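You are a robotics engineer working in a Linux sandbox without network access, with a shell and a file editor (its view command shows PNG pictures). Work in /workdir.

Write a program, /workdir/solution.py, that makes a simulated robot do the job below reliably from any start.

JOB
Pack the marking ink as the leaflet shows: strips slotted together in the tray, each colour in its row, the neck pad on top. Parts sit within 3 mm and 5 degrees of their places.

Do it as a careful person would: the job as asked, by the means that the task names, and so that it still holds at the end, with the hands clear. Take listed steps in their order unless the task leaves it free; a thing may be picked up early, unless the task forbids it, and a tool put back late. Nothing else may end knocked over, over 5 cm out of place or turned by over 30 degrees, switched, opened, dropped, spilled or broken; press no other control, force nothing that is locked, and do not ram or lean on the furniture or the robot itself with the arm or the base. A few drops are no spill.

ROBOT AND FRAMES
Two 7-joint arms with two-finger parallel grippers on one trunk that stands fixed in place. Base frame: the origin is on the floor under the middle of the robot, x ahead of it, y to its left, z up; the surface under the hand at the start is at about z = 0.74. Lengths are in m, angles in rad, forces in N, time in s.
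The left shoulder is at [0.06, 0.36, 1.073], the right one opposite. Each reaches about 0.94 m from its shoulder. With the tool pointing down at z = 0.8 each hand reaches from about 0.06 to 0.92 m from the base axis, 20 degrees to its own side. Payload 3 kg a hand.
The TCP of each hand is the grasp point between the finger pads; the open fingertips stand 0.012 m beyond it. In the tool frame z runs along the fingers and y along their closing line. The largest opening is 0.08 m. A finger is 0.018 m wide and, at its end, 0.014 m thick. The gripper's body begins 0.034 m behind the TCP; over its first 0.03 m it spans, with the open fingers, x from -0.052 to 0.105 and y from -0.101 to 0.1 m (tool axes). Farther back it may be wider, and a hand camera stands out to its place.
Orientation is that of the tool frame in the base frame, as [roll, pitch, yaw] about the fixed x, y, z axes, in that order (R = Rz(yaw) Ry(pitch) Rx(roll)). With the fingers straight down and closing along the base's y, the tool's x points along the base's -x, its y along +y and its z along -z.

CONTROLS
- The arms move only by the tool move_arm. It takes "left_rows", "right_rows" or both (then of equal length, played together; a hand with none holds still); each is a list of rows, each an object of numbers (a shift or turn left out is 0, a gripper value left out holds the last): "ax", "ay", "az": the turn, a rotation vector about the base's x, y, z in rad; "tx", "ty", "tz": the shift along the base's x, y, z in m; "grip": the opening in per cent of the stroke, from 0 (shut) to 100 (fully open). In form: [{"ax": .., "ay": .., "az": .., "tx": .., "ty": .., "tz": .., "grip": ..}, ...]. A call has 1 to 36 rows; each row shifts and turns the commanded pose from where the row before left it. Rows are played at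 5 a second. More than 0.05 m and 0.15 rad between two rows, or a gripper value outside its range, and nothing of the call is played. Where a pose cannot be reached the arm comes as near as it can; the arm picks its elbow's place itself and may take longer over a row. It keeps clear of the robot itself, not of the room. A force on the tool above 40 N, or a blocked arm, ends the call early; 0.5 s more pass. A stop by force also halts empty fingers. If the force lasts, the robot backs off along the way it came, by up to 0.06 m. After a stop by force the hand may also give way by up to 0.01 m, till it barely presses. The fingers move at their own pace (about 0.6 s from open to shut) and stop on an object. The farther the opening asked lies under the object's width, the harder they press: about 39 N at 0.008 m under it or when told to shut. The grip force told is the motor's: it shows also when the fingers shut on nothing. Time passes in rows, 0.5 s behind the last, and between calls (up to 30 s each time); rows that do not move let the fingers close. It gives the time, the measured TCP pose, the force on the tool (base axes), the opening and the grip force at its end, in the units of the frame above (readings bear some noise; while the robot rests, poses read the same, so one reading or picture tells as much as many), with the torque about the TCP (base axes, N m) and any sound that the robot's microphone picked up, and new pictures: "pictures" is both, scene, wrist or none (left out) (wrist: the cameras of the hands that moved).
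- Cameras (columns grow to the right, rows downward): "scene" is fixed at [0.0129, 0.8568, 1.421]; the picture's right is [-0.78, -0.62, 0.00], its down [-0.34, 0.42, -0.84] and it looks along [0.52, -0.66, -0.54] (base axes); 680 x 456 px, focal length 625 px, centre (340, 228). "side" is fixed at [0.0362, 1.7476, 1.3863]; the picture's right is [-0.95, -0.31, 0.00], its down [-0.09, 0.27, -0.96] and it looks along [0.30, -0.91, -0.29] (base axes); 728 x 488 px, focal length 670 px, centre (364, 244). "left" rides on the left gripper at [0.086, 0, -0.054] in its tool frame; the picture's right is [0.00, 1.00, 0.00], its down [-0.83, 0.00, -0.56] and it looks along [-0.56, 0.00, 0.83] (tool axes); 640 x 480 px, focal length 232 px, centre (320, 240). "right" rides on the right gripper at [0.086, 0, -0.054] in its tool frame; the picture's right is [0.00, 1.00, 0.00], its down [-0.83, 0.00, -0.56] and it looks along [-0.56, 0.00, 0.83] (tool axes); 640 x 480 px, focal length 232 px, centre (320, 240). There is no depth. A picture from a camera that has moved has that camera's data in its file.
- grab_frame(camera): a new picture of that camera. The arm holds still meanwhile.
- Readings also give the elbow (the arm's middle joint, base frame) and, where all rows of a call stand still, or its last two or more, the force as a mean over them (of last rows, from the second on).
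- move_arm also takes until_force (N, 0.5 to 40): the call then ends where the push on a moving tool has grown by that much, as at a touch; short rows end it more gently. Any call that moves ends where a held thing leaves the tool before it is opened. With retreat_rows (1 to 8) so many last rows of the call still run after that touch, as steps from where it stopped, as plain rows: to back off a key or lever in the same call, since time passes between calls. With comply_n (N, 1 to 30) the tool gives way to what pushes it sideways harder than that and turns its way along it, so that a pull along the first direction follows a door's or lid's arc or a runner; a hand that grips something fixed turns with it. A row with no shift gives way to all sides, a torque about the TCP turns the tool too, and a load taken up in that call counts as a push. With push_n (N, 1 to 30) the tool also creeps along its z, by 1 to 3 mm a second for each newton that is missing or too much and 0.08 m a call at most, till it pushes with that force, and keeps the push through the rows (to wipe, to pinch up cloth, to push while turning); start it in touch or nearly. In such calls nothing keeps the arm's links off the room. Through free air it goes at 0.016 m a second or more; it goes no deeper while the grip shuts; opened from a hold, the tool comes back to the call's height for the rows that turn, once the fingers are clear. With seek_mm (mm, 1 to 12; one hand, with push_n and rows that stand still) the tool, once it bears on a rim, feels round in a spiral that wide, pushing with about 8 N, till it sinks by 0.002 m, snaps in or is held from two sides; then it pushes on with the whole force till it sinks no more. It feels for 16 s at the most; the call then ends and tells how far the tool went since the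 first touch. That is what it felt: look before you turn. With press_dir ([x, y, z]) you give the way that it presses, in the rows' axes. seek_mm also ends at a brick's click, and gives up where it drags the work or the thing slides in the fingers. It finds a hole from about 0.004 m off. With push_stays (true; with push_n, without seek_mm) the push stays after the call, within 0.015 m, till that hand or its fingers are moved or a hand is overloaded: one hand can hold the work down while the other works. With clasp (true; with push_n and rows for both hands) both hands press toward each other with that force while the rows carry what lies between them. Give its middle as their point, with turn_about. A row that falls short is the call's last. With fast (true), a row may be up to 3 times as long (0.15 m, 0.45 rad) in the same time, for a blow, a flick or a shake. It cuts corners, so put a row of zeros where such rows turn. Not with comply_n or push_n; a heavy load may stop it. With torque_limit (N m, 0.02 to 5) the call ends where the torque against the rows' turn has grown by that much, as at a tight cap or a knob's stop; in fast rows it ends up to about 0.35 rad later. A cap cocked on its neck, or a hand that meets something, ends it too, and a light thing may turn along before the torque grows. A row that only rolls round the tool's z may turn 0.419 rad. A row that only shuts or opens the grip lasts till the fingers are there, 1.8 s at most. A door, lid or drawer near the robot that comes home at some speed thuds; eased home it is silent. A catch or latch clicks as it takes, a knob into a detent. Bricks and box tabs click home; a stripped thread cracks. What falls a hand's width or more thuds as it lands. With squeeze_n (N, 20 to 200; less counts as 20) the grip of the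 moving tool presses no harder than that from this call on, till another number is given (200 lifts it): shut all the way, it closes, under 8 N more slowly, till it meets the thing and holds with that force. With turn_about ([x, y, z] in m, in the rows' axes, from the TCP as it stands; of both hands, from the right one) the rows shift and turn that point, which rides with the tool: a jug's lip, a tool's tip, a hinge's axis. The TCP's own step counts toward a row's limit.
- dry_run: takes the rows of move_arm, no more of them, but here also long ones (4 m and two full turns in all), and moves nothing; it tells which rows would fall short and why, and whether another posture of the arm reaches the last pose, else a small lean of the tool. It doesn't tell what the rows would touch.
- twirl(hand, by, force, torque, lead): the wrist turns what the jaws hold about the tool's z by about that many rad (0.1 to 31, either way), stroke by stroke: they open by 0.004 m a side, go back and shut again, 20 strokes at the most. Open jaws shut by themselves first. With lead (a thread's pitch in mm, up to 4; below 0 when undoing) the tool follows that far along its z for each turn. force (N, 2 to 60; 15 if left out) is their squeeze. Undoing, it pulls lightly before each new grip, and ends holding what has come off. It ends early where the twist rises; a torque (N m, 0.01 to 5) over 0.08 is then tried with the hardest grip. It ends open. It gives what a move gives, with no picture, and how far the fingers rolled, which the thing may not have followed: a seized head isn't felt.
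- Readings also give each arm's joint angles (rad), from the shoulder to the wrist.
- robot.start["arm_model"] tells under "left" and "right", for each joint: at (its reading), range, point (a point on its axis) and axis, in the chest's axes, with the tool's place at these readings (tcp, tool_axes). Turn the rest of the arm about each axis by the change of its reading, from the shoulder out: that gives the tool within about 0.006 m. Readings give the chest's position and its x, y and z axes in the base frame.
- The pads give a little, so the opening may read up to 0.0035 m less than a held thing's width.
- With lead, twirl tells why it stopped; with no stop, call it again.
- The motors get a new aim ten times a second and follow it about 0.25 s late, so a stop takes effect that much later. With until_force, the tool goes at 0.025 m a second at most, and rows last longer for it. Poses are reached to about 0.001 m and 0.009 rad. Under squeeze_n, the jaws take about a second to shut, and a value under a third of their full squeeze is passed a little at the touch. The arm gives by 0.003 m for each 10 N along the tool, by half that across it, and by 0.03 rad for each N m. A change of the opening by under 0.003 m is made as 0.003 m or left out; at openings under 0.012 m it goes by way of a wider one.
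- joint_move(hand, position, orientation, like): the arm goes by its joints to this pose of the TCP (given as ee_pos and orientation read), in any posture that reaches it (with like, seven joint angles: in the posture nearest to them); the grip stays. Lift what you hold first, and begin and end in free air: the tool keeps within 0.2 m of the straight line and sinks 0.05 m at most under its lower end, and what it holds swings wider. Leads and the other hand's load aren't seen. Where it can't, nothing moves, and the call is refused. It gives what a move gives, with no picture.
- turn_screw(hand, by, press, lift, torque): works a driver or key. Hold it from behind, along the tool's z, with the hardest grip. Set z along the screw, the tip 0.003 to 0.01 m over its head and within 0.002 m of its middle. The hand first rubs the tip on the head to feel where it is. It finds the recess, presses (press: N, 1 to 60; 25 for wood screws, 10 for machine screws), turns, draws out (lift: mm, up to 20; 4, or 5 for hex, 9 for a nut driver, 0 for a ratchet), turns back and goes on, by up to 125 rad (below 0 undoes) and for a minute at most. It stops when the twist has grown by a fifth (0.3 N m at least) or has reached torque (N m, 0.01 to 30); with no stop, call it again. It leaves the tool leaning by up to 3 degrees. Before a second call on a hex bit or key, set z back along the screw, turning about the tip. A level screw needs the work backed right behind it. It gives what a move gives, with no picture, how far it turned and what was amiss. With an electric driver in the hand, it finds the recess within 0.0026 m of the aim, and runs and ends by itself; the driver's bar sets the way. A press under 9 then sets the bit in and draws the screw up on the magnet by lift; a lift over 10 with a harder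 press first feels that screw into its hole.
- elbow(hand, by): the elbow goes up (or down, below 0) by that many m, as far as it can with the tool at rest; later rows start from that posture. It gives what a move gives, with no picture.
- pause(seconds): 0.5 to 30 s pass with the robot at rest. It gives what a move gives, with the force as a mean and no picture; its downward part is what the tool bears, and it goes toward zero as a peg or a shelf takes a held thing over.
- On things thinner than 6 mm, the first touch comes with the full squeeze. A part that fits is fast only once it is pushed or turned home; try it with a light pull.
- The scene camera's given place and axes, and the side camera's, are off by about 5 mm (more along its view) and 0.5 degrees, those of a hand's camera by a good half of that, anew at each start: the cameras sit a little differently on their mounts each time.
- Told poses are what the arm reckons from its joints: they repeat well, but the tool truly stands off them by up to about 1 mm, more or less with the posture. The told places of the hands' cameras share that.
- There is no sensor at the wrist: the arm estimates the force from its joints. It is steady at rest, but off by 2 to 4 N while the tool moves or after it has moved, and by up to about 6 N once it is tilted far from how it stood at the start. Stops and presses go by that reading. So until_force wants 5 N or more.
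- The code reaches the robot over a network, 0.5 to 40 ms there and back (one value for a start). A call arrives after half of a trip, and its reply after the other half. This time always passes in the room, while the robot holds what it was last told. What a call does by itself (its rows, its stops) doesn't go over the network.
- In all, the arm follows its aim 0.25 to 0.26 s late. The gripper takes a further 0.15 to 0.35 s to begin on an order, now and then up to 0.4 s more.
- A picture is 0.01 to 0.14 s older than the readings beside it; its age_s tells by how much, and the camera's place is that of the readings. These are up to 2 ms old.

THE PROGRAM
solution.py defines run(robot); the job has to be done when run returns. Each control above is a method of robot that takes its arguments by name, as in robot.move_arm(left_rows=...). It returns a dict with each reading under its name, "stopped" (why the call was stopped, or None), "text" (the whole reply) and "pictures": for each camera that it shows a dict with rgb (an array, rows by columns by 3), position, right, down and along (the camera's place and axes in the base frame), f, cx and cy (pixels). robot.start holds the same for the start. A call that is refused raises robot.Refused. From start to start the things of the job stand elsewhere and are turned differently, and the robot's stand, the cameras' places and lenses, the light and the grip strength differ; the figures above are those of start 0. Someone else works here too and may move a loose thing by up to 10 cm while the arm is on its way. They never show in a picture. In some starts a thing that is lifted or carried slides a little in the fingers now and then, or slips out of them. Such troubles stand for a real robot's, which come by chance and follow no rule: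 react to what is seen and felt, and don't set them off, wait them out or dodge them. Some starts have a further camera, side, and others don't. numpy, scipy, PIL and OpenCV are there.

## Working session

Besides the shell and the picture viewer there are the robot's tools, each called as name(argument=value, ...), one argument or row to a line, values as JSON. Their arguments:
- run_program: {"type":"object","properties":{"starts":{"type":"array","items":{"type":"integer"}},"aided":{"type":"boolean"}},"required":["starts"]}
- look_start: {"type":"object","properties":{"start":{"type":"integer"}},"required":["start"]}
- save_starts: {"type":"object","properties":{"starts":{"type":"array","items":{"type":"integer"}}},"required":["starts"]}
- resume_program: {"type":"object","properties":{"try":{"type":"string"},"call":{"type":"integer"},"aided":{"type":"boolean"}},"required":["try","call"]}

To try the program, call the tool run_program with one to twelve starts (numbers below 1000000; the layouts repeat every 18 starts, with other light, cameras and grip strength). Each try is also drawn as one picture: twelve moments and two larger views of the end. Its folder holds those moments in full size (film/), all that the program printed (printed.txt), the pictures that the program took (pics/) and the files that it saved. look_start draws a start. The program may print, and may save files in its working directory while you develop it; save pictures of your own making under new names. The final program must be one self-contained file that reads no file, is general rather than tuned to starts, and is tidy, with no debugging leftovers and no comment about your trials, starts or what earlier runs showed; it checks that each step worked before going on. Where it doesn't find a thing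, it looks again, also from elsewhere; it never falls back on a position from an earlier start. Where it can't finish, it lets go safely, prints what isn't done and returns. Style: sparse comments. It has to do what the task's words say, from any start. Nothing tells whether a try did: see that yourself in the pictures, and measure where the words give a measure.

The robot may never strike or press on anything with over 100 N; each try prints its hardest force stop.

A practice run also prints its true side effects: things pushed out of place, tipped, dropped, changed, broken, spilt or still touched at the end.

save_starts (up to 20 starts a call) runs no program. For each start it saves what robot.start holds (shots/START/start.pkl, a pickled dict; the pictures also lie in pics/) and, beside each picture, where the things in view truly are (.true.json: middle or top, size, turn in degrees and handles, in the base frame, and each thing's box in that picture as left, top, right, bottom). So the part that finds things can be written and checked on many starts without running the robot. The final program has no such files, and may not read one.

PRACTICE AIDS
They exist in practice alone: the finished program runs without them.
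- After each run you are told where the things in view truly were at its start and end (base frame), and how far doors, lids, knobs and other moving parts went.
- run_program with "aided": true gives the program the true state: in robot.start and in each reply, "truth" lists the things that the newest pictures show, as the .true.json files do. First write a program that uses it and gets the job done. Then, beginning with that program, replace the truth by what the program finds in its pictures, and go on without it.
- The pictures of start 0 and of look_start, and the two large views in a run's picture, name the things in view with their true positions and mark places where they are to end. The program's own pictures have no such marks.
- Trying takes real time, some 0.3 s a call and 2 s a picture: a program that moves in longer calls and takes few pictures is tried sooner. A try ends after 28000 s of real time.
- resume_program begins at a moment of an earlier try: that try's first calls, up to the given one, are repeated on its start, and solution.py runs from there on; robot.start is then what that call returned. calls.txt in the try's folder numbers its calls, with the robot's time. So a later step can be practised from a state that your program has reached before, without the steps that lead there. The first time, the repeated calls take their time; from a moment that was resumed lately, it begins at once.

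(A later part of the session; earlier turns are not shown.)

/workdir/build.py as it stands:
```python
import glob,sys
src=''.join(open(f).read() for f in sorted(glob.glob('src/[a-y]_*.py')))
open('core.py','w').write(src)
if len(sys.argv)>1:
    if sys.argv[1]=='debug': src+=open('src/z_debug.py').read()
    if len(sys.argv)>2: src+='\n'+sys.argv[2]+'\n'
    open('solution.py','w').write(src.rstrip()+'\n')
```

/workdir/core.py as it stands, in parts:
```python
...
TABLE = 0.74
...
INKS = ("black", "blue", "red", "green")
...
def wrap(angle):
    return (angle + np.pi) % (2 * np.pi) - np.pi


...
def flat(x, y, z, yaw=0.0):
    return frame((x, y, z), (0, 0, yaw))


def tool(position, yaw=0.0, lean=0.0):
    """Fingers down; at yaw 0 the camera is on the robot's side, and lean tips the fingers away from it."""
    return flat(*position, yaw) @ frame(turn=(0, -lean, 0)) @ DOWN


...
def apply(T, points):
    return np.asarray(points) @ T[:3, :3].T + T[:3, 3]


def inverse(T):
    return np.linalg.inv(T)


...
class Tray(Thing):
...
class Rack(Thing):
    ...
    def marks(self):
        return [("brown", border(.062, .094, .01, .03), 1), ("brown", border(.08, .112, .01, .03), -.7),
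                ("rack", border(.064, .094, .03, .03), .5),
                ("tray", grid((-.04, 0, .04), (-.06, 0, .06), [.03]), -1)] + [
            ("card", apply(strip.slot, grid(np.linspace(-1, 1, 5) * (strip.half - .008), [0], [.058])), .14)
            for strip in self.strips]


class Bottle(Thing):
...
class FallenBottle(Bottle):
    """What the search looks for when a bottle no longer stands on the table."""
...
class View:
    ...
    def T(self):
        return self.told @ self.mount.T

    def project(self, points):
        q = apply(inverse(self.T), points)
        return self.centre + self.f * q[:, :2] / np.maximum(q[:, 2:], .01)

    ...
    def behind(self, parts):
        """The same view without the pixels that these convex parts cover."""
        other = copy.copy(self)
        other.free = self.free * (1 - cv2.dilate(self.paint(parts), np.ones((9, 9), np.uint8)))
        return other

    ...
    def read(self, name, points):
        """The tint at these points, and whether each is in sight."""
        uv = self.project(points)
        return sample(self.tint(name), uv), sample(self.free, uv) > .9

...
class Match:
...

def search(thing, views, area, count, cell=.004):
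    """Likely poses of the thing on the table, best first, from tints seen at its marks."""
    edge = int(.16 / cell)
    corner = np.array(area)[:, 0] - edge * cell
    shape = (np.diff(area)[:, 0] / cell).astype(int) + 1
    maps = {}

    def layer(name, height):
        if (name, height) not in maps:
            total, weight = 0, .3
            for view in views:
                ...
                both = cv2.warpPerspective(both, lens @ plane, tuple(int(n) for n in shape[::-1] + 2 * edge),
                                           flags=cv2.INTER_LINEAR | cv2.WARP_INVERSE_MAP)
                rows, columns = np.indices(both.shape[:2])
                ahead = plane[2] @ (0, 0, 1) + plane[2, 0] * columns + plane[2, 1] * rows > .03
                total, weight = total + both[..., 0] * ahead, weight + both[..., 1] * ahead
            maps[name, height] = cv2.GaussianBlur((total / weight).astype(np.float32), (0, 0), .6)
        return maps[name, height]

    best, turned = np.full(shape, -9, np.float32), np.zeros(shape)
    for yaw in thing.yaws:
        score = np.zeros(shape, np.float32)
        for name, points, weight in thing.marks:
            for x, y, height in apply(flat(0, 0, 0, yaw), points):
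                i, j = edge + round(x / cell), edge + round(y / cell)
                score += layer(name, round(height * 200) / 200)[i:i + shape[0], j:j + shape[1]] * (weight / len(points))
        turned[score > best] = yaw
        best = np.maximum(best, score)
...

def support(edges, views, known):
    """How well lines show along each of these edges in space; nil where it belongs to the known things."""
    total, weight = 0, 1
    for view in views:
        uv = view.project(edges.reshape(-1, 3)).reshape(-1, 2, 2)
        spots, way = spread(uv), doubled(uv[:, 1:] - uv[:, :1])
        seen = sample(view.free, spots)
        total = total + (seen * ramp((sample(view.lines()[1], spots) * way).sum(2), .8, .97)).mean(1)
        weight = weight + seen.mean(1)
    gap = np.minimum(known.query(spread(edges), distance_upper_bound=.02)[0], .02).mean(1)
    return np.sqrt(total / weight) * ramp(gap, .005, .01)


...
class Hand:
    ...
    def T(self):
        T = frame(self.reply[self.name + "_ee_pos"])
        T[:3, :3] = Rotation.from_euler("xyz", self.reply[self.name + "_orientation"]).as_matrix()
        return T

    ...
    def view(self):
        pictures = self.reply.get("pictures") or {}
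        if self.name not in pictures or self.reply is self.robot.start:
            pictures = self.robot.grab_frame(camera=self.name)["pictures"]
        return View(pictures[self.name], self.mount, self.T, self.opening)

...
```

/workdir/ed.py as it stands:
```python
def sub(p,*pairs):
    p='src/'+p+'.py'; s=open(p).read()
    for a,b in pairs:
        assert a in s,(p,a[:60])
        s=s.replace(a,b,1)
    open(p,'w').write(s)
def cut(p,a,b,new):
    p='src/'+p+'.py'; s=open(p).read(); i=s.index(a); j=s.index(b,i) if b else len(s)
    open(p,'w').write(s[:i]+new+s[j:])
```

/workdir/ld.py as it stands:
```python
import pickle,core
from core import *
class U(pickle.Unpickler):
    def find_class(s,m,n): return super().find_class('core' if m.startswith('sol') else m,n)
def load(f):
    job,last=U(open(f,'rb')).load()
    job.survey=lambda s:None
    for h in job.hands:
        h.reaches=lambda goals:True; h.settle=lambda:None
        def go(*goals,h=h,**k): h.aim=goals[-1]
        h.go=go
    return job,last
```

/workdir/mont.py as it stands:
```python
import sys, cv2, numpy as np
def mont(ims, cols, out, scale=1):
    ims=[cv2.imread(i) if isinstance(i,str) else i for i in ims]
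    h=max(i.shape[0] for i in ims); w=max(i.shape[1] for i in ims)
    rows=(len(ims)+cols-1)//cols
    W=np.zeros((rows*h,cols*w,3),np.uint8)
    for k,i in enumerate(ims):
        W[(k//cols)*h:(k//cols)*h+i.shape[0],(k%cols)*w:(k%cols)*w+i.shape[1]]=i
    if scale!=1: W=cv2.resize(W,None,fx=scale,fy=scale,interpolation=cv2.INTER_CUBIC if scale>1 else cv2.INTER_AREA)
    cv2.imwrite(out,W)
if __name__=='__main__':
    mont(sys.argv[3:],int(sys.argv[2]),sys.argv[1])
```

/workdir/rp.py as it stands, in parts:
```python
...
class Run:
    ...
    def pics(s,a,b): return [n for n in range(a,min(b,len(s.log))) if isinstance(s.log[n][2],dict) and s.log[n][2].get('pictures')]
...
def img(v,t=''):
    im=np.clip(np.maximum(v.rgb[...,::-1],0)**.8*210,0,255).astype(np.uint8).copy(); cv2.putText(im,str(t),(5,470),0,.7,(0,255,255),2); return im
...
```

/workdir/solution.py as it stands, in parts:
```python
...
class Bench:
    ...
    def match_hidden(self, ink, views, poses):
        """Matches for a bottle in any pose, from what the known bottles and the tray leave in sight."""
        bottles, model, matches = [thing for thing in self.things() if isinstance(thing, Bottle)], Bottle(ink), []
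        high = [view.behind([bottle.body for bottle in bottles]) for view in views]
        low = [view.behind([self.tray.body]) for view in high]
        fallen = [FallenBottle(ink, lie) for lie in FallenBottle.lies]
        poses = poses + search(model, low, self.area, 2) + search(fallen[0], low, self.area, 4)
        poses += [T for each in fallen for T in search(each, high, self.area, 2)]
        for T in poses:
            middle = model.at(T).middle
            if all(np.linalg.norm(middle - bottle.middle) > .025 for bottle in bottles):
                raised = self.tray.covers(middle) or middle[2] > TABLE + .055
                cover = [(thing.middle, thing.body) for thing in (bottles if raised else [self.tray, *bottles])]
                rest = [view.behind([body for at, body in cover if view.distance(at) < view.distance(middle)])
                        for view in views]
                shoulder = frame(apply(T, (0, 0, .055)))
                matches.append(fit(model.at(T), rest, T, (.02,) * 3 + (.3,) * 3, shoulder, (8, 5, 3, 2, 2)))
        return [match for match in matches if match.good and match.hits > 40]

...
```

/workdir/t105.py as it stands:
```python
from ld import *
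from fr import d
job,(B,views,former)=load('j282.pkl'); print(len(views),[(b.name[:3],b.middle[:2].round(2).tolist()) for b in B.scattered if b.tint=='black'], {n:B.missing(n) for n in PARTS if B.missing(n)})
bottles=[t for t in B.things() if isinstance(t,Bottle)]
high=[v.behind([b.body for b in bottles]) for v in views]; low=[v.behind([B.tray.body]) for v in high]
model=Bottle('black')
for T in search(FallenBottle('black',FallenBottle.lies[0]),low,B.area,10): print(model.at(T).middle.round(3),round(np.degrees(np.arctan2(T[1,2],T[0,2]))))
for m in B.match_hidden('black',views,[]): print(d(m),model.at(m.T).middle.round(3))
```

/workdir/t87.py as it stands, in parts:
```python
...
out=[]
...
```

View /workdir/v/a.png

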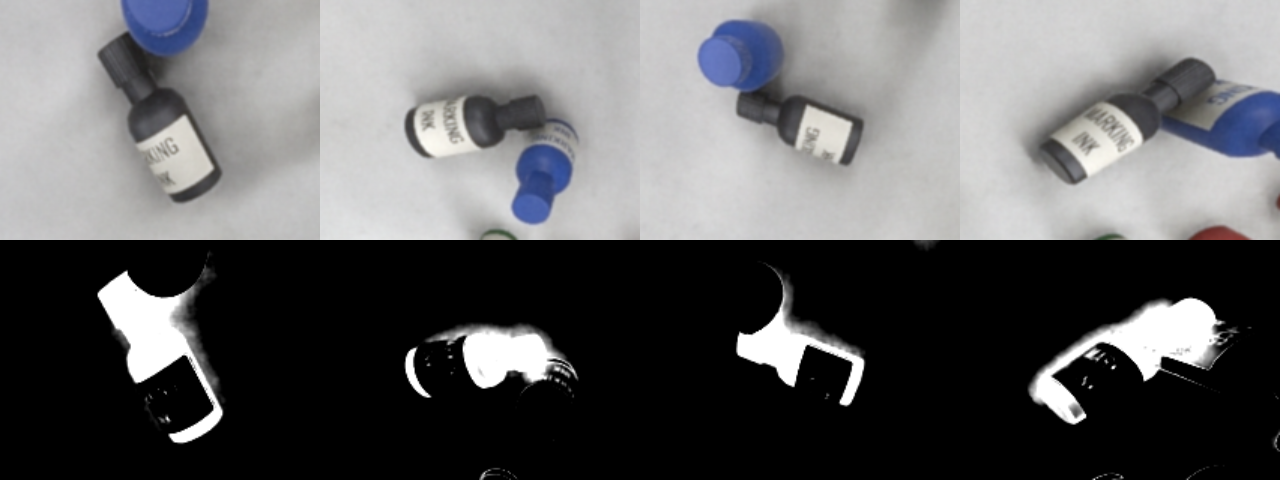

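```bash
cd /workdir && cp core.py core_old.py && cat > e11.py <<'E'
from ed import *
cut('c_see','    best, turned = np.full(shape','def support(','''    scores, poses = np.zeros((len(thing.yaws), *shape), np.float32), []
    for yaw, score in zip(thing.yaws, scores):
        for name, points, weight in thing.marks:
            for x, y, height in apply(flat(0, 0, 0, yaw), points):
                i, j = edge + round(x / cell), edge + round(y / cell)
                score += layer(name, round(height * 200) / 200)[i:i + shape[0], j:j + shape[1]] * (weight / len(points))
    while len(poses) < count and scores.max() > .3:
        k, i, j = np.unravel_index(scores.argmax(), scores.shape)
        poses.append(flat(*(corner + cell * (edge + np.array([i, j]))), TABLE, thing.yaws[k]) @ thing.lie)
        for yaw, score in zip(thing.yaws, scores):
            if abs(wrap(yaw - thing.yaws[k])) < alike:
                cv2.circle(score, (int(j), int(i)), int(.025 / cell), 0, -1)
    return poses


''')
sub('c_see',('''def search(thing, views, area, count, cell=.004):
    """Likely poses of the thing on the table, best first, from tints seen at its marks."""
''','''def search(thing, views, area, count, alike=4, cell=.004):
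    """Likely poses of the thing on the table, best first, from tints seen at its marks.
    Of poses at one spot whose yaws differ by less than alike, only the best is given."""
'''))
E
python e11.py && python build.py && cat > t107.py <<'E'
from rp import *
import glob,sys
cases=[]
for dd in sorted(glob.glob('runs/0[234]*_start*/dbg.txt')):
    txt=open(dd).read(); start=None; seen=set()
    for l in txt.split('\n'):
        if m:=re.match(r'!! TROUBLE (\d+)',l): start=int(m[1])
        if start and (m:=re.match(r'(\d+) .*survey odd.*seen .*?(bla|blu|red|gre)([-.\d]+),([-.\d]+)!z0.7(?:5[89]|6[01]),t(?:8[89]|9[01]),h([-\d]+)',l)):
            key=(m[2],m[3][:4],m[4][:5])
            if key not in seen: cases.append((dd.split('/')[1],start,int(m[1]),m[2],float(m[3]),float(m[4]),float(m[5])))
            seen.add(key); start=None
cases=[('044_start282',105,133,'bla',.454,-.289,172)]+cases
cases=[c for c in cases if c[3]=='bla']+[c for c in cases if c[3]!='bla'][::3]
print(len(cases)); out=[]
for d,a,b,ink,x,y,h in cases[int(sys.argv[1])::2]:
    try: R=Run(d); ns=[n for n in R.pics(a+1,b+1)]; views=[R.view(n) for n in ns]
    except Exception as e: continue
    if len(views)<4: continue
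    ink={i[:3]:i for i in INKS}[ink]; f=FallenBottle(ink,FallenBottle.lies[0]); res=[]
    st=[Bottle(ink,flat(*t['centre'][:2],t['centre'][2]-.048,0)).body for t in {tuple(np.round(t['centre'],2)):t for n in ns for t in (R.log[n][2].get('truth') or []) if 'ink bottle' in t['name'] and .786<t['centre'][2]<.794}.values()]
    m=re.findall(r'locate tray \(([^)]*)\)',R.txt)[0]; t=Tray(); tx,ty,tz,ta=map(float,m.split(',')); t.T=flat(tx,ty,tz,np.radians(ta))
    low=[v.behind(st+[t.body]) for v in views]
    for vs in (low[:4],low):
      for alike in (4,.7):
        c=search(f,vs,np.array([(.2,1),(-.53,.75)]),16,alike)
        r=[k for k,T in enumerate(c) if np.hypot(*(apply(T,(0,0,.048))[:2]-(x,y)))<.02 and abs(wrap(np.arctan2(T[1,2],T[0,2])-np.radians(h)))<.5]
        res.append(r[0] if r else '-')
    out.append(f'{ink[:3]}:'+','.join(map(str,res)))
print(' '.join(out))
E
(python t107.py 0 & python t107.py 1; wait)
```

```text
27
bla:-,-,0,0 bla:3,3,1,1 bla:0,0,0,0 bla:8,10,0,0 bla:1,1,0,0 bla:0,0,0,0 bla:0,0,0,0 bla:4,4,1,1 bla:-,4,0,0 blu:0,0,0,0 blu:0,0,0,0 gre:2,2,0,0 red:0,0,0,0
27
bla:-,-,-,1 bla:0,0,0,0 bla:-,-,0,0 bla:8,9,1,1 bla:1,1,0,0 bla:-,-,2,2 bla:0,0,0,0 bla:1,1,0,0 bla:-,4,0,0 blu:0,0,0,0 blu:0,0,0,0 blu:0,0,0,0 red:0,0,0,0 gre:11,7,0,0
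```

```bash
cd /workdir && cat > e12.py <<'E'
from ed import *
sub('e_job',('''        poses = poses + search(model, low, self.area, 2) + search(fallen[0], low, self.area, 4)
        poses += [T for each in fallen for T in search(each, high, self.area, 2)]
''','''        count = min(4 + len(views) // 2, 14)
        poses = poses + search(model, low, self.area, 2) + search(fallen[0], low, self.area, count, .7)
        poses += [T for each in fallen for T in search(each, high, self.area, count // 3, .7)]
'''))
E
python e12.py && python build.py && time python t105.py | tail -4 && python build.py debug && cp solution.py sol045.py
```

```text
[ 0.449 -0.27   0.76 ] 0
[ 0.4   -0.497  0.76 ] 90
s0.83 c0.02 h631 g1 [ 0.5022 -0.2901  0.7595] -98.3 [ 0.454 -0.289  0.76 ]
s0.83 c0.02 h631 g1 [ 0.5022 -0.2901  0.7595] -98.3 [ 0.454 -0.289  0.76 ]
real	0m9.172s
user	0m10.147s
sys	0m0.779s
```

run_program(
  starts=[282,400,401,402,403,404,405,406,407,408,409,410],
  aided=true,
)

```text
start 282: the program ran to its end; ended at 508 s after 278 calls; force stops 0; side effects: none; picture: runs/045_start282/film.png
truly, at the start (base frame, m): bottle tray middle [0.645, 0.154, 0.775], turned -124.0 degrees; long strip middle [0.629, 0.393, 0.785], turned -125.0 degrees; long strip middle [0.662, 0.37, 0.785], turned -125.0 degrees; short strip middle [0.531, 0.462, 0.785], turned -125.0 degrees; short strip middle [0.564, 0.439, 0.785], turned -125.0 degrees; short strip middle [0.597, 0.416, 0.785], turned -125.0 degrees; black marking ink bottle middle [0.807, 0.001, 0.788], turned 62.0 degrees; black marking ink bottle middle [0.592, -0.185, 0.788], turned -71.0 degrees; black marking ink bottle middle [0.52, -0.29, 0.788], turned 57.0 degrees; blue marking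 ink bottle middle [0.765, -0.122, 0.788], turned -18.0 degrees; blue marking ink bottle middle [0.516, -0.074, 0.788], turned -124.0 degrees; blue marking ink bottle middle [0.41, -0.254, 0.788], turned -44.0 degrees; red marking ink bottle middle [0.686, -0.016, 0.788], turned -130.0 degrees; red marking ink bottle middle [0.433, -0.092, 0.788], turned -170.0 degrees; red marking ink bottle middle [0.36, -0.092, 0.788], turned -154.0 degrees; green marking ink bottle middle [0.366, 0.004, 0.788], turned 132.0 degrees
truly, at the end (base frame, m): bottle tray middle [0.646, 0.153, 0.775], turned -124.0 degrees; long strip middle [0.627, 0.166, 0.777], turned -124.0 degrees; long strip middle [0.666, 0.14, 0.777], turned 56.0 degrees; short strip middle [0.621, 0.114, 0.777], turned 146.0 degrees; short strip middle [0.646, 0.154, 0.777], turned 146.0 degrees; short strip middle [0.673, 0.193, 0.777], turned 146.0 degrees; black marking ink bottle middle [0.684, 0.212, 0.792], turned -107.0 degrees; black marking ink bottle middle [0.646, 0.239, 0.792], turned -37.0 degrees; black marking ink bottle middle [0.725, 0.187, 0.792], turned 98.0 degrees; blue marking ink bottle middle [0.699, 0.147, 0.792], turned 61.0 degrees; blue marking ink bottle middle [0.659, 0.174, 0.792], turned -67.0 degrees; blue marking ink bottle middle [0.621, 0.2, 0.792], turned 27.0 degrees; red marking ink bottle middle [0.594, 0.161, 0.792], turned -118.0 degrees; red marking ink bottle middle [0.633, 0.134, 0.792], turned 164.0 degrees; red marking ink bottle middle [0.673, 0.108, 0.792], turned -84.0 degrees; green marking ink bottle middle [0.568, 0.122, 0.792], turned -164.0 degrees

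start 400: the program ran to its end; ended at 504 s after 287 calls; force stops 0; side effects: none; picture: runs/045_start400/film.png
truly, at the start (base frame, m): bottle tray middle [0.557, -0.044, 0.775], turned -84.0 degrees; long strip middle [0.451, 0.238, 0.785], turned -63.0 degrees; long strip middle [0.487, 0.256, 0.785], turned -63.0 degrees; short strip middle [0.344, 0.184, 0.785], turned -63.0 degrees; short strip middle [0.379, 0.202, 0.785], turned -63.0 degrees; short strip middle [0.415, 0.22, 0.785], turned -63.0 degrees; black marking ink bottle middle [0.688, -0.032, 0.788], turned -136.0 degrees; black marking ink bottle middle [0.516, -0.275, 0.788], turned 121.0 degrees; black marking ink bottle middle [0.62, -0.207, 0.788], turned -74.0 degrees; blue marking ink bottle middle [0.68, -0.117, 0.788], turned -78.0 degrees; blue marking ink bottle middle [0.512, -0.349, 0.788], turned -15.0 degrees; blue marking ink bottle middle [0.549, -0.205, 0.788], turned 22.0 degrees; red marking ink bottle middle [0.629, -0.449, 0.788], turned -136.0 degrees; red marking ink bottle middle [0.44, -0.301, 0.788], turned -5.0 degrees; red marking ink bottle middle [0.447, -0.417, 0.788], turned 86.0 degrees; green marking ink bottle middle [0.691, -0.201, 0.788], turned -10.0 degrees
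truly, at the end (base frame, m): bottle tray middle [0.561, -0.045, 0.775], turned -83.0 degrees; long strip middle [0.538, -0.048, 0.777], turned -83.0 degrees; long strip middle [0.585, -0.043, 0.777], turned -83.0 degrees; short strip middle [0.567, -0.092, 0.777], turned 7.0 degrees; short strip middle [0.556, 0.002, 0.777], turned 7.0 degrees; short strip middle [0.561, -0.046, 0.777], turned 7.0 degrees; black marking ink bottle middle [0.507, 0.019, 0.792], turned -144.0 degrees; black marking ink bottle middle [0.599, 0.03, 0.792], turned 150.0 degrees; black marking ink bottle middle [0.551, 0.025, 0.792], turned -52.0 degrees; blue marking ink bottle middle [0.512, -0.028, 0.792], turned -49.0 degrees; blue marking ink bottle middle [0.558, -0.022, 0.792], turned 37.0 degrees; blue marking ink bottle middle [0.605, -0.016, 0.792], turned 59.0 degrees; red marking ink bottle middle [0.611, -0.063, 0.792], turned -77.0 degrees; red marking ink bottle middle [0.563, -0.069, 0.792], turned 39.0 degrees; red marking ink bottle middle [0.517, -0.076, 0.792], turned 146.0 degrees; green marking ink bottle middle [0.523, -0.121, 0.792], turned 27.0 degrees

start 401: the program ran to its end; ended at 483 s after 276 calls; force stops 0; side effects: none; picture: runs/045_start401/film.png
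truly, at the start (base frame, m): bottle tray middle [0.676, 0.04, 0.775], turned 96.0 degrees; long strip middle [0.697, 0.312, 0.785], turned -67.0 degrees; long strip middle [0.734, 0.327, 0.785], turned -67.0 degrees; short strip middle [0.586, 0.266, 0.785], turned -67.0 degrees; short strip middle [0.623, 0.281, 0.785], turned -67.0 degrees; short strip middle [0.66, 0.296, 0.785], turned -67.0 degrees; black marking ink bottle middle [0.645, -0.133, 0.788], turned 112.0 degrees; black marking ink bottle middle [0.67, -0.319, 0.788], turned -17.0 degrees; black marking ink bottle middle [0.853, -0.301, 0.788], turned -100.0 degrees; blue marking ink bottle middle [0.755, -0.155, 0.788], turned -22.0 degrees; blue marking ink bottle middle [0.737, -0.427, 0.788], turned 49.0 degrees; blue marking ink bottle middle [0.402, -0.139, 0.788], turned 113.0 degrees; red marking ink bottle middle [0.577, -0.195, 0.788], turned -2.0 degrees; red marking ink bottle middle [0.443, -0.336, 0.788], turned -72.0 degrees; red marking ink bottle middle [0.573, -0.332, 0.788], turned -129.0 degrees; green marking ink bottle middle [0.59, -0.451, 0.788], turned -103.0 degrees
truly, at the end (base frame, m): bottle tray middle [0.677, 0.04, 0.775], turned 96.0 degrees; long strip middle [0.654, 0.037, 0.777], turned -84.0 degrees; long strip middle [0.701, 0.043, 0.777], turned -84.0 degrees; short strip middle [0.673, 0.087, 0.777], turned 7.0 degrees; short strip middle [0.678, 0.04, 0.777], turned 7.0 degrees; short strip middle [0.683, -0.007, 0.777], turned 7.0 degrees; black marking ink bottle middle [0.623, 0.105, 0.792], turned 125.0 degrees; black marking ink bottle middle [0.67, 0.11, 0.792], turned 13.0 degrees; black marking ink bottle middle [0.716, 0.117, 0.792], turned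 -51.0 degrees; blue marking ink bottle middle [0.628, 0.059, 0.792], turned 14.0 degrees; blue marking ink bottle middle [0.676, 0.064, 0.792], turned 108.0 degrees; blue marking ink bottle middle [0.722, 0.068, 0.792], turned 127.0 degrees; red marking ink bottle middle [0.634, 0.012, 0.792], turned 4.0 degrees; red marking ink bottle middle [0.727, 0.022, 0.792], turned -28.0 degrees; red marking ink bottle middle [0.681, 0.017, 0.792], turned -77.0 degrees; green marking ink bottle middle [0.638, -0.035, 0.792], turned -45.0 degrees

start 402: the program ran to its end; ended at 541 s after 304 calls; force stops 0; side effects: none; picture: runs/045_start402/film.png
truly, at the start (base frame, m): bottle tray middle [0.582, 0.04, 0.775], turned -91.0 degrees; long strip middle [0.504, 0.272, 0.785], turned -89.0 degrees; long strip middle [0.544, 0.273, 0.785], turned -89.0 degrees; short strip middle [0.384, 0.269, 0.785], turned -89.0 degrees; short strip middle [0.424, 0.27, 0.785], turned -89.0 degrees; short strip middle [0.464, 0.271, 0.785], turned -89.0 degrees; black marking ink bottle middle [0.64, -0.181, 0.788], turned 89.0 degrees; black marking ink bottle middle [0.483, -0.38, 0.788], turned -173.0 degrees; black marking ink bottle middle [0.389, -0.125, 0.788], turned 103.0 degrees; blue marking ink bottle middle [0.499, -0.153, 0.788], turned -124.0 degrees; blue marking ink bottle middle [0.7, -0.249, 0.788], turned 74.0 degrees; blue marking ink bottle middle [0.435, -0.304, 0.788], turned -86.0 degrees; red marking ink bottle middle [0.573, -0.241, 0.788], turned -36.0 degrees; red marking ink bottle middle [0.737, 0.084, 0.788], turned 30.0 degrees; red marking ink bottle middle [0.687, -0.443, 0.788], turned -172.0 degrees; green marking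 ink bottle middle [0.37, -0.269, 0.788], turned 157.0 degrees
truly, at the end (base frame, m): bottle tray middle [0.583, 0.039, 0.775], turned -91.0 degrees; long strip middle [0.56, 0.04, 0.777], turned -91.0 degrees; long strip middle [0.607, 0.038, 0.777], turned -92.0 degrees; short strip middle [0.582, -0.008, 0.777], turned 178.0 degrees; short strip middle [0.585, 0.086, 0.777], turned -1.0 degrees; short strip middle [0.583, 0.039, 0.777], turned -1.0 degrees; black marking ink bottle middle [0.585, 0.11, 0.792], turned 118.0 degrees; black marking ink bottle middle [0.633, 0.109, 0.792], turned -137.0 degrees; black marking ink bottle middle [0.537, 0.112, 0.792], turned 109.0 degrees; blue marking ink bottle middle [0.631, 0.062, 0.792], turned -103.0 degrees; blue marking ink bottle middle [0.585, 0.063, 0.792], turned 111.0 degrees; blue marking ink bottle middle [0.536, 0.065, 0.792], turned -50.0 degrees; red marking ink bottle middle [0.583, 0.016, 0.792], turned -6.0 degrees; red marking ink bottle middle [0.629, 0.013, 0.792], turned 6.0 degrees; red marking ink bottle middle [0.536, 0.018, 0.792], turned -121.0 degrees; green marking ink bottle middle [0.582, -0.031, 0.792], turned 178.0 degrees

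start 403: the program ran to its end; ended at 482 s after 278 calls; force stops 0; side effects: none; picture: runs/045_start403/film.png
truly, at the start (base frame, m): bottle tray middle [0.586, 0.184, 0.775], turned 43.0 degrees; long strip middle [0.563, 0.423, 0.785], turned -83.0 degrees; long strip middle [0.603, 0.427, 0.785], turned -83.0 degrees; short strip middle [0.444, 0.409, 0.785], turned -83.0 degrees; short strip middle [0.484, 0.413, 0.785], turned -83.0 degrees; short strip middle [0.523, 0.418, 0.785], turned -83.0 degrees; black marking ink bottle middle [0.752, -0.054, 0.788], turned -125.0 degrees; black marking ink bottle middle [0.806, -0.169, 0.788], turned 95.0 degrees; black marking ink bottle middle [0.719, -0.148, 0.788], turned -157.0 degrees; blue marking ink bottle middle [0.641, 0.011, 0.788], turned 89.0 degrees; blue marking ink bottle middle [0.459, -0.027, 0.788], turned 109.0 degrees; blue marking ink bottle middle [0.337, -0.133, 0.788], turned -144.0 degrees; red marking ink bottle middle [0.626, -0.289, 0.788], turned -174.0 degrees; red marking ink bottle middle [0.56, -0.101, 0.788], turned -87.0 degrees; red marking ink bottle middle [0.46, -0.141, 0.788], turned 165.0 degrees; green marking ink bottle middle [0.581, 0.001, 0.788], turned 94.0 degrees
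truly, at the end (base frame, m): bottle tray middle [0.587, 0.184, 0.775], turned 43.0 degrees; long strip middle [0.603, 0.166, 0.777], turned -137.0 degrees; long strip middle [0.571, 0.201, 0.777], turned 43.0 degrees; short strip middle [0.587, 0.184, 0.777], turned -47.0 degrees; short strip middle [0.621, 0.215, 0.777], turned -47.0 degrees; short strip middle [0.553, 0.152, 0.777], turned -47.0 degrees; black marking ink bottle middle [0.607, 0.265, 0.792], turned -135.0 degrees; black marking ink bottle middle [0.64, 0.232, 0.792], turned 144.0 degrees; black marking ink bottle middle [0.671, 0.196, 0.792], turned 43.0 degrees; blue marking ink bottle middle [0.636, 0.165, 0.792], turned 117.0 degrees; blue marking ink bottle middle [0.604, 0.198, 0.792], turned 152.0 degrees; blue marking ink bottle middle [0.572, 0.235, 0.792], turned -86.0 degrees; red marking ink bottle middle [0.602, 0.132, 0.792], turned 176.0 degrees; red marking ink bottle middle [0.57, 0.168, 0.792], turned -44.0 degrees; red marking ink bottle middle [0.538, 0.202, 0.792], turned -144.0 degrees; green marking ink bottle middle [0.569, 0.101, 0.792], turned 98.0 degrees

start 404: the program ran to its end; ended at 462 s after 276 calls; force stops 0; side effects: none; picture: runs/045_start404/film.png
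truly, at the start (base frame, m): bottle tray middle [0.559, 0.04, 0.775], turned -84.0 degrees; long strip middle [0.45, 0.26, 0.785], turned -85.0 degrees; long strip middle [0.49, 0.264, 0.785], turned -85.0 degrees; short strip middle [0.33, 0.249, 0.785], turned -85.0 degrees; short strip middle [0.37, 0.253, 0.785], turned -85.0 degrees; short strip middle [0.41, 0.256, 0.785], turned -85.0 degrees; black marking ink bottle middle [0.69, -0.083, 0.788], turned 157.0 degrees; black marking ink bottle middle [0.386, -0.1, 0.788], turned 170.0 degrees; black marking ink bottle middle [0.819, -0.193, 0.788], turned -2.0 degrees; blue marking ink bottle middle [0.574, -0.401, 0.788], turned -81.0 degrees; blue marking ink bottle middle [0.539, -0.179, 0.788], turned -70.0 degrees; blue marking ink bottle middle [0.42, -0.253, 0.788], turned 165.0 degrees; red marking ink bottle middle [0.537, -0.101, 0.788], turned -180.0 degrees; red marking ink bottle middle [0.624, -0.11, 0.788], turned 8.0 degrees; red marking ink bottle middle [0.464, -0.148, 0.788], turned 164.0 degrees; green marking ink bottle middle [0.741, -0.176, 0.788], turned 120.0 degrees
truly, at the end (base frame, m): bottle tray middle [0.561, 0.04, 0.775], turned -84.0 degrees; long strip middle [0.538, 0.037, 0.777], turned -84.0 degrees; long strip middle [0.585, 0.042, 0.777], turned -84.0 degrees; short strip middle [0.562, 0.04, 0.777], turned -173.0 degrees; short strip middle [0.567, -0.007, 0.777], turned -174.0 degrees; short strip middle [0.556, 0.086, 0.777], turned 7.0 degrees; black marking ink bottle middle [0.507, 0.105, 0.792], turned 178.0 degrees; black marking ink bottle middle [0.553, 0.11, 0.792], turned 177.0 degrees; black marking ink bottle middle [0.6, 0.115, 0.792], turned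 19.0 degrees; blue marking ink bottle middle [0.606, 0.069, 0.792], turned -23.0 degrees; blue marking ink bottle middle [0.559, 0.063, 0.792], turned -41.0 degrees; blue marking ink bottle middle [0.512, 0.058, 0.792], turned -159.0 degrees; red marking ink bottle middle [0.61, 0.022, 0.792], turned 179.0 degrees; red marking ink bottle middle [0.516, 0.011, 0.792], turned 36.0 degrees; red marking ink bottle middle [0.563, 0.017, 0.792], turned -174.0 degrees; green marking ink bottle middle [0.568, -0.031, 0.792], turned 156.0 degrees

start 405: the program ran to its end; ended at 561 s after 316 calls; force stops 0; side effects: none; picture: runs/045_start405/film.png
truly, at the start (base frame, m): bottle tray middle [0.541, 0.07, 0.775], turned -9.0 degrees; long strip middle [0.528, 0.344, 0.785], turned -67.0 degrees; long strip middle [0.565, 0.359, 0.785], turned -67.0 degrees; short strip middle [0.418, 0.297, 0.785], turned -67.0 degrees; short strip middle [0.455, 0.313, 0.785], turned -67.0 degrees; short strip middle [0.491, 0.328, 0.785], turned -67.0 degrees; black marking ink bottle middle [0.48, -0.226, 0.788], turned -102.0 degrees; black marking ink bottle middle [0.588, -0.361, 0.788], turned 133.0 degrees; black marking ink bottle middle [0.564, -0.103, 0.788], turned 105.0 degrees; blue marking ink bottle middle [0.685, -0.26, 0.788], turned -171.0 degrees; blue marking ink bottle middle [0.263, -0.085, 0.788], turned 174.0 degrees; blue marking ink bottle middle [0.298, -0.22, 0.788], turned -37.0 degrees; red marking ink bottle middle [0.397, -0.245, 0.788], turned -108.0 degrees; red marking ink bottle middle [0.665, -0.123, 0.788], turned 106.0 degrees; red marking ink bottle middle [0.487, -0.377, 0.788], turned -146.0 degrees; green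 marking ink bottle middle [0.426, -0.135, 0.788], turned 167.0 degrees
truly, at the end (base frame, m): bottle tray middle [0.543, 0.07, 0.775], turned -8.0 degrees; long strip middle [0.547, 0.093, 0.777], turned -8.0 degrees; long strip middle [0.54, 0.047, 0.777], turned -8.0 degrees; short strip middle [0.497, 0.077, 0.777], turned -98.0 degrees; short strip middle [0.544, 0.07, 0.777], turned -98.0 degrees; short strip middle [0.59, 0.063, 0.777], turned -98.0 degrees; black marking ink bottle middle [0.467, 0.033, 0.792], turned -88.0 degrees; black marking ink bottle middle [0.473, 0.081, 0.792], turned 177.0 degrees; black marking ink bottle middle [0.48, 0.128, 0.792], turned 119.0 degrees; blue marking ink bottle middle [0.514, 0.028, 0.792], turned -142.0 degrees; blue marking ink bottle middle [0.52, 0.073, 0.792], turned 159.0 degrees; blue marking ink bottle middle [0.526, 0.12, 0.792], turned -23.0 degrees; red marking ink bottle middle [0.566, 0.067, 0.792], turned -78.0 degrees; red marking ink bottle middle [0.561, 0.021, 0.792], turned 120.0 degrees; red marking ink bottle middle [0.574, 0.114, 0.792], turned -109.0 degrees; green marking ink bottle middle [0.613, 0.061, 0.792], turned 173.0 degrees

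start 406: the program ran to its end; ended at 612 s after 306 calls; force stops 0; side effects: none; picture: runs/045_start406/film.png
truly, at the start (base frame, m): bottle tray middle [0.78, 0.053, 0.775], turned 118.0 degrees; long strip middle [0.713, 0.327, 0.785], turned -116.0 degrees; long strip middle [0.749, 0.31, 0.785], turned -116.0 degrees; short strip middle [0.605, 0.379, 0.785], turned -116.0 degrees; short strip middle [0.641, 0.362, 0.785], turned -116.0 degrees; short strip middle [0.677, 0.345, 0.785], turned -116.0 degrees; black marking ink bottle middle [0.873, -0.283, 0.788], turned 135.0 degrees; black marking ink bottle middle [0.823, -0.414, 0.788], turned -171.0 degrees; black marking ink bottle middle [0.756, -0.144, 0.788], turned -7.0 degrees; blue marking ink bottle middle [0.803, -0.341, 0.788], turned -81.0 degrees; blue marking ink bottle middle [0.52, -0.194, 0.788], turned 118.0 degrees; blue marking ink bottle middle [0.504, -0.286, 0.788], turned 87.0 degrees; red marking ink bottle middle [0.689, -0.415, 0.788], turned -11.0 degrees; red marking ink bottle middle [0.485, -0.054, 0.788], turned 134.0 degrees; red marking ink bottle middle [0.739, -0.247, 0.788], turned 148.0 degrees; green marking ink bottle middle [0.845, -0.12, 0.788], turned 151.0 degrees
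truly, at the end (base frame, m): bottle tray middle [0.781, 0.053, 0.775], turned 117.0 degrees; long strip middle [0.761, 0.041, 0.777], turned 117.0 degrees; long strip middle [0.803, 0.063, 0.777], turned 117.0 degrees; short strip middle [0.761, 0.094, 0.777], turned -152.0 degrees; short strip middle [0.782, 0.052, 0.777], turned -153.0 degrees; short strip middle [0.803, 0.011, 0.777], turned 27.0 degrees; black marking ink bottle middle [0.791, 0.136, 0.792], turned -145.0 degrees; black marking ink bottle middle [0.749, 0.115, 0.792], turned -136.0 degrees; black marking ink bottle middle [0.708, 0.094, 0.792], turned 21.0 degrees; blue marking ink bottle middle [0.813, 0.095, 0.792], turned 29.0 degrees; blue marking ink bottle middle [0.729, 0.052, 0.792], turned 146.0 degrees; blue marking ink bottle middle [0.771, 0.073, 0.792], turned 121.0 degrees; red marking ink bottle middle [0.793, 0.032, 0.792], turned 159.0 degrees; red marking ink bottle middle [0.751, 0.01, 0.792], turned 147.0 degrees; red marking ink bottle middle [0.835, 0.053, 0.792], turned 48.0 degrees; green marking ink bottle middle [0.857, 0.012, 0.792], turned -144.0 degrees

start 407: the program ran to its end; ended at 588 s after 335 calls; force stops 0; side effects: none; picture: runs/045_start407/film.png
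truly, at the start (base frame, m): bottle tray middle [0.634, 0.131, 0.775], turned -2.0 degrees; long strip middle [0.53, 0.443, 0.785], turned -89.0 degrees; long strip middle [0.57, 0.444, 0.785], turned -89.0 degrees; short strip middle [0.41, 0.441, 0.785], turned -89.0 degrees; short strip middle [0.45, 0.442, 0.785], turned -89.0 degrees; short strip middle [0.49, 0.443, 0.785], turned -89.0 degrees; black marking ink bottle middle [0.659, -0.027, 0.788], turned 146.0 degrees; black marking ink bottle middle [0.778, -0.21, 0.788], turned -112.0 degrees; black marking ink bottle middle [0.751, -0.06, 0.788], turned 68.0 degrees; blue marking ink bottle middle [0.443, -0.309, 0.788], turned -139.0 degrees; blue marking ink bottle middle [0.366, -0.171, 0.788], turned 86.0 degrees; blue marking ink bottle middle [0.507, -0.206, 0.788], turned 5.0 degrees; red marking ink bottle middle [0.638, -0.239, 0.788], turned -67.0 degrees; red marking ink bottle middle [0.446, -0.154, 0.788], turned -90.0 degrees; red marking ink bottle middle [0.683, -0.163, 0.788], turned 96.0 degrees; green marking ink bottle middle [0.374, -0.287, 0.788], turned 11.0 degrees
truly, at the end (base frame, m): bottle tray middle [0.635, 0.131, 0.775], turned -2.0 degrees; long strip middle [0.635, 0.107, 0.777], turned -2.0 degrees; long strip middle [0.636, 0.154, 0.777], turned -2.0 degrees; short strip middle [0.682, 0.13, 0.777], turned -91.0 degrees; short strip middle [0.635, 0.131, 0.777], turned -91.0 degrees; short strip middle [0.589, 0.132, 0.777], turned -91.0 degrees; black marking ink bottle middle [0.566, 0.133, 0.792], turned 152.0 degrees; black marking ink bottle middle [0.564, 0.086, 0.792], turned -84.0 degrees; black marking ink bottle middle [0.566, 0.181, 0.792], turned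 89.0 degrees; blue marking ink bottle middle [0.613, 0.133, 0.792], turned -104.0 degrees; blue marking ink bottle middle [0.611, 0.085, 0.792], turned 100.0 degrees; blue marking ink bottle middle [0.613, 0.179, 0.792], turned 11.0 degrees; red marking ink bottle middle [0.66, 0.131, 0.792], turned -38.0 degrees; red marking ink bottle middle [0.66, 0.178, 0.792], turned -55.0 degrees; red marking ink bottle middle [0.658, 0.084, 0.792], turned 109.0 degrees; green marking ink bottle middle [0.706, 0.129, 0.792], turned 31.0 degrees

start 408: the program ran to its end; ended at 513 s after 278 calls; force stops 0; side effects: none; picture: runs/045_start408/film.png
truly, at the start (base frame, m): bottle tray middle [0.645, 0.154, 0.775], turned -124.0 degrees; long strip middle [0.629, 0.393, 0.785], turned -125.0 degrees; long strip middle [0.662, 0.37, 0.785], turned -125.0 degrees; short strip middle [0.531, 0.462, 0.785], turned -125.0 degrees; short strip middle [0.564, 0.439, 0.785], turned -125.0 degrees; short strip middle [0.597, 0.416, 0.785], turned -125.0 degrees; black marking ink bottle middle [0.807, 0.001, 0.788], turned 62.0 degrees; black marking ink bottle middle [0.592, -0.185, 0.788], turned -71.0 degrees; black marking ink bottle middle [0.52, -0.29, 0.788], turned 57.0 degrees; blue marking ink bottle middle [0.765, -0.122, 0.788], turned -18.0 degrees; blue marking ink bottle middle [0.516, -0.074, 0.788], turned -124.0 degrees; blue marking ink bottle middle [0.41, -0.254, 0.788], turned -44.0 degrees; red marking ink bottle middle [0.686, -0.016, 0.788], turned -130.0 degrees; red marking ink bottle middle [0.433, -0.092, 0.788], turned -170.0 degrees; red marking ink bottle middle [0.36, -0.092, 0.788], turned -154.0 degrees; green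 marking ink bottle middle [0.366, 0.004, 0.788], turned 132.0 degrees
truly, at the end (base frame, m): bottle tray middle [0.646, 0.153, 0.775], turned -124.0 degrees; long strip middle [0.626, 0.165, 0.777], turned -124.0 degrees; long strip middle [0.665, 0.139, 0.777], turned 56.0 degrees; short strip middle [0.619, 0.113, 0.777], turned 146.0 degrees; short strip middle [0.646, 0.153, 0.777], turned 146.0 degrees; short strip middle [0.672, 0.191, 0.777], turned 146.0 degrees; black marking ink bottle middle [0.686, 0.211, 0.792], turned -108.0 degrees; black marking ink bottle middle [0.646, 0.237, 0.792], turned -38.0 degrees; black marking ink bottle middle [0.725, 0.185, 0.792], turned 97.0 degrees; blue marking ink bottle middle [0.699, 0.146, 0.792], turned 60.0 degrees; blue marking ink bottle middle [0.659, 0.172, 0.792], turned -68.0 degrees; blue marking ink bottle middle [0.621, 0.198, 0.792], turned 27.0 degrees; red marking ink bottle middle [0.594, 0.16, 0.792], turned -119.0 degrees; red marking ink bottle middle [0.633, 0.134, 0.792], turned 164.0 degrees; red marking ink bottle middle [0.671, 0.107, 0.792], turned -84.0 degrees; green marking ink bottle middle [0.568, 0.12, 0.792], turned -165.0 degrees

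start 409: the program ran to its end; ended at 555 s after 312 calls; force stops 0; side effects: none; picture: runs/045_start409/film.png
truly, at the start (base frame, m): bottle tray middle [0.673, 0.014, 0.775], turned -96.0 degrees; long strip middle [0.706, 0.28, 0.785], turned -83.0 degrees; long strip middle [0.746, 0.285, 0.785], turned -83.0 degrees; short strip middle [0.587, 0.267, 0.785], turned -83.0 degrees; short strip middle [0.627, 0.271, 0.785], turned -83.0 degrees; short strip middle [0.666, 0.276, 0.785], turned -83.0 degrees; black marking ink bottle middle [0.637, -0.251, 0.788], turned -164.0 degrees; black marking ink bottle middle [0.808, -0.309, 0.788], turned -82.0 degrees; black marking ink bottle middle [0.54, -0.32, 0.788], turned -140.0 degrees; blue marking ink bottle middle [0.703, -0.336, 0.788], turned 57.0 degrees; blue marking ink bottle middle [0.544, -0.431, 0.788], turned 100.0 degrees; blue marking ink bottle middle [0.375, -0.335, 0.788], turned 121.0 degrees; red marking ink bottle middle [0.468, -0.319, 0.788], turned 15.0 degrees; red marking ink bottle middle [0.803, -0.048, 0.788], turned -41.0 degrees; red marking ink bottle middle [0.518, -0.158, 0.788], turned 23.0 degrees; green marking ink bottle middle [0.433, -0.221, 0.788], turned -43.0 degrees
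truly, at the end (base frame, m): bottle tray middle [0.674, 0.013, 0.775], turned -96.0 degrees; long strip middle [0.651, 0.016, 0.777], turned -96.0 degrees; long strip middle [0.697, 0.011, 0.777], turned -96.0 degrees; short strip middle [0.679, 0.06, 0.777], turned -6.0 degrees; short strip middle [0.674, 0.013, 0.777], turned -6.0 degrees; short strip middle [0.669, -0.033, 0.777], turned -6.0 degrees; black marking ink bottle middle [0.682, 0.084, 0.792], turned -130.0 degrees; black marking ink bottle middle [0.728, 0.079, 0.792], turned -58.0 degrees; black marking ink bottle middle [0.634, 0.09, 0.792], turned -108.0 degrees; blue marking ink bottle middle [0.677, 0.037, 0.792], turned 96.0 degrees; blue marking ink bottle middle [0.63, 0.044, 0.792], turned 146.0 degrees; blue marking ink bottle middle [0.721, 0.032, 0.792], turned -6.0 degrees; red marking ink bottle middle [0.673, -0.009, 0.792], turned 47.0 degrees; red marking ink bottle middle [0.719, -0.015, 0.792], turned -47.0 degrees; red marking ink bottle middle [0.626, -0.004, 0.792], turned 39.0 degrees; green marking ink bottle middle [0.714, -0.061, 0.792], turned -27.0 degrees

start 410: the program ran to its end; ended at 729 s after 395 calls; force stops 0; side effects: none; picture: runs/045_start410/film.png
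truly, at the start (base frame, m): bottle tray middle [0.647, 0.095, 0.775], turned 83.0 degrees; long strip middle [0.663, 0.366, 0.785], turned -87.0 degrees; long strip middle [0.703, 0.369, 0.785], turned -87.0 degrees; short strip middle [0.543, 0.359, 0.785], turned -87.0 degrees; short strip middle [0.583, 0.362, 0.785], turned -87.0 degrees; short strip middle [0.623, 0.364, 0.785], turned -87.0 degrees; black marking ink bottle middle [0.555, -0.176, 0.788], turned -156.0 degrees; black marking ink bottle middle [0.45, -0.229, 0.788], turned -115.0 degrees; black marking ink bottle middle [0.778, -0.259, 0.788], turned 143.0 degrees; blue marking ink bottle middle [0.643, -0.171, 0.788], turned 143.0 degrees; blue marking ink bottle middle [0.349, -0.174, 0.788], turned 137.0 degrees; blue marking ink bottle middle [0.459, -0.148, 0.788], turned -112.0 degrees; red marking ink bottle middle [0.688, -0.259, 0.788], turned 69.0 degrees; red marking ink bottle middle [0.793, -0.064, 0.788], turned 26.0 degrees; red marking ink bottle middle [0.519, -0.313, 0.788], turned 58.0 degrees; green marking ink bottle middle [0.633, -0.05, 0.788], turned -169.0 degrees
truly, at the end (base frame, m): bottle tray middle [0.65, 0.094, 0.775], turned 82.0 degrees; long strip middle [0.627, 0.098, 0.777], turned -98.0 degrees; long strip middle [0.673, 0.092, 0.777], turned -98.0 degrees; short strip middle [0.656, 0.141, 0.777], turned -7.0 degrees; short strip middle [0.65, 0.095, 0.777], turned -8.0 degrees; short strip middle [0.643, 0.048, 0.777], turned 172.0 degrees; black marking ink bottle middle [0.707, 0.157, 0.792], turned -125.0 degrees; black marking ink bottle middle [0.66, 0.164, 0.792], turned -70.0 degrees; black marking ink bottle middle [0.613, 0.172, 0.792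], turned -120.0 degrees; blue marking ink bottle middle [0.606, 0.124, 0.792], turned 171.0 degrees; blue marking ink bottle middle [0.699, 0.112, 0.792], turned 144.0 degrees; blue marking ink bottle middle [0.653, 0.118, 0.792], turned -104.0 degrees; red marking ink bottle middle [0.6, 0.078, 0.792], turned 92.0 degrees; red marking ink bottle middle [0.693, 0.065, 0.792], turned 76.0 degrees; red marking ink bottle middle [0.647, 0.07, 0.792], turned 88.0 degrees; green marking ink bottle middle [0.595, 0.03, 0.792], turned 176.0 degrees
```

```bash
cd /workdir && ls *.md notes* 2>/dev/null; python - <<'E'
from rp import *
R=Run('045_start400'); 
m=re.findall(r'locate leaflet \(([^)]*)\)',R.txt)[0]; x,y,z,a=map(float,m.split(',')); L=flat(x,y,z,np.radians(a))
us,vs=np.arange(-.32,.12,.0004),np.arange(.315,-.005,-.0004)
U,V=np.meshgrid(us,vs); P=apply(L,np.c_[V.ravel()*.5,-U.ravel(),V.ravel()*.866])
best=np.zeros((len(P),3)); w=np.zeros(len(P))
for n in R.pics(0,130):
    v=R.view(n); q=apply(inverse(v.T),P); ok=v.read('pale',P[::1])[1]
    if ok.mean()<.1: continue
    d=P-v.T[:3,3]; nrm=L[:3,:3]@np.array([-.866,0,.5]); sc=ok*abs(d@nrm)/np.maximum(q[:,2],.05)**3
    uv=v.project(P).astype(np.float32); c=cv2.remap(img(v),uv[:,0].reshape(U.shape),uv[:,1].reshape(U.shape),cv2.INTER_CUBIC).reshape(-1,3)
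    if v.tool[2,3]>.93:
        k=sc>w; best[k]=c[k]; w[k]=sc[k]
cv2.imwrite('v/a.png',best.reshape(*U.shape,3).astype(np.uint8))
E
```

```text
(no output)
```

View /workdir/v/a.png

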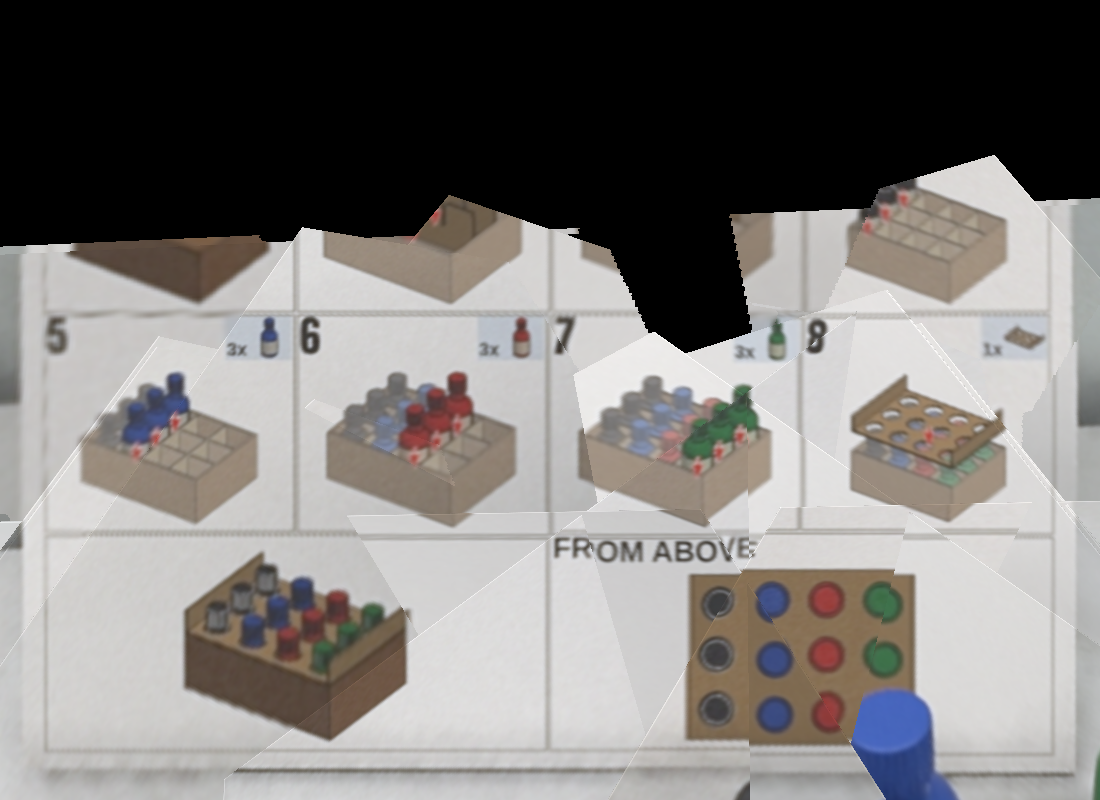

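```bash
cd /workdir && python build.py debug "_DROPS={'bottle':.5}; _MAX=6" && cp solution.py sol046.py
```

```text
(no output)
```

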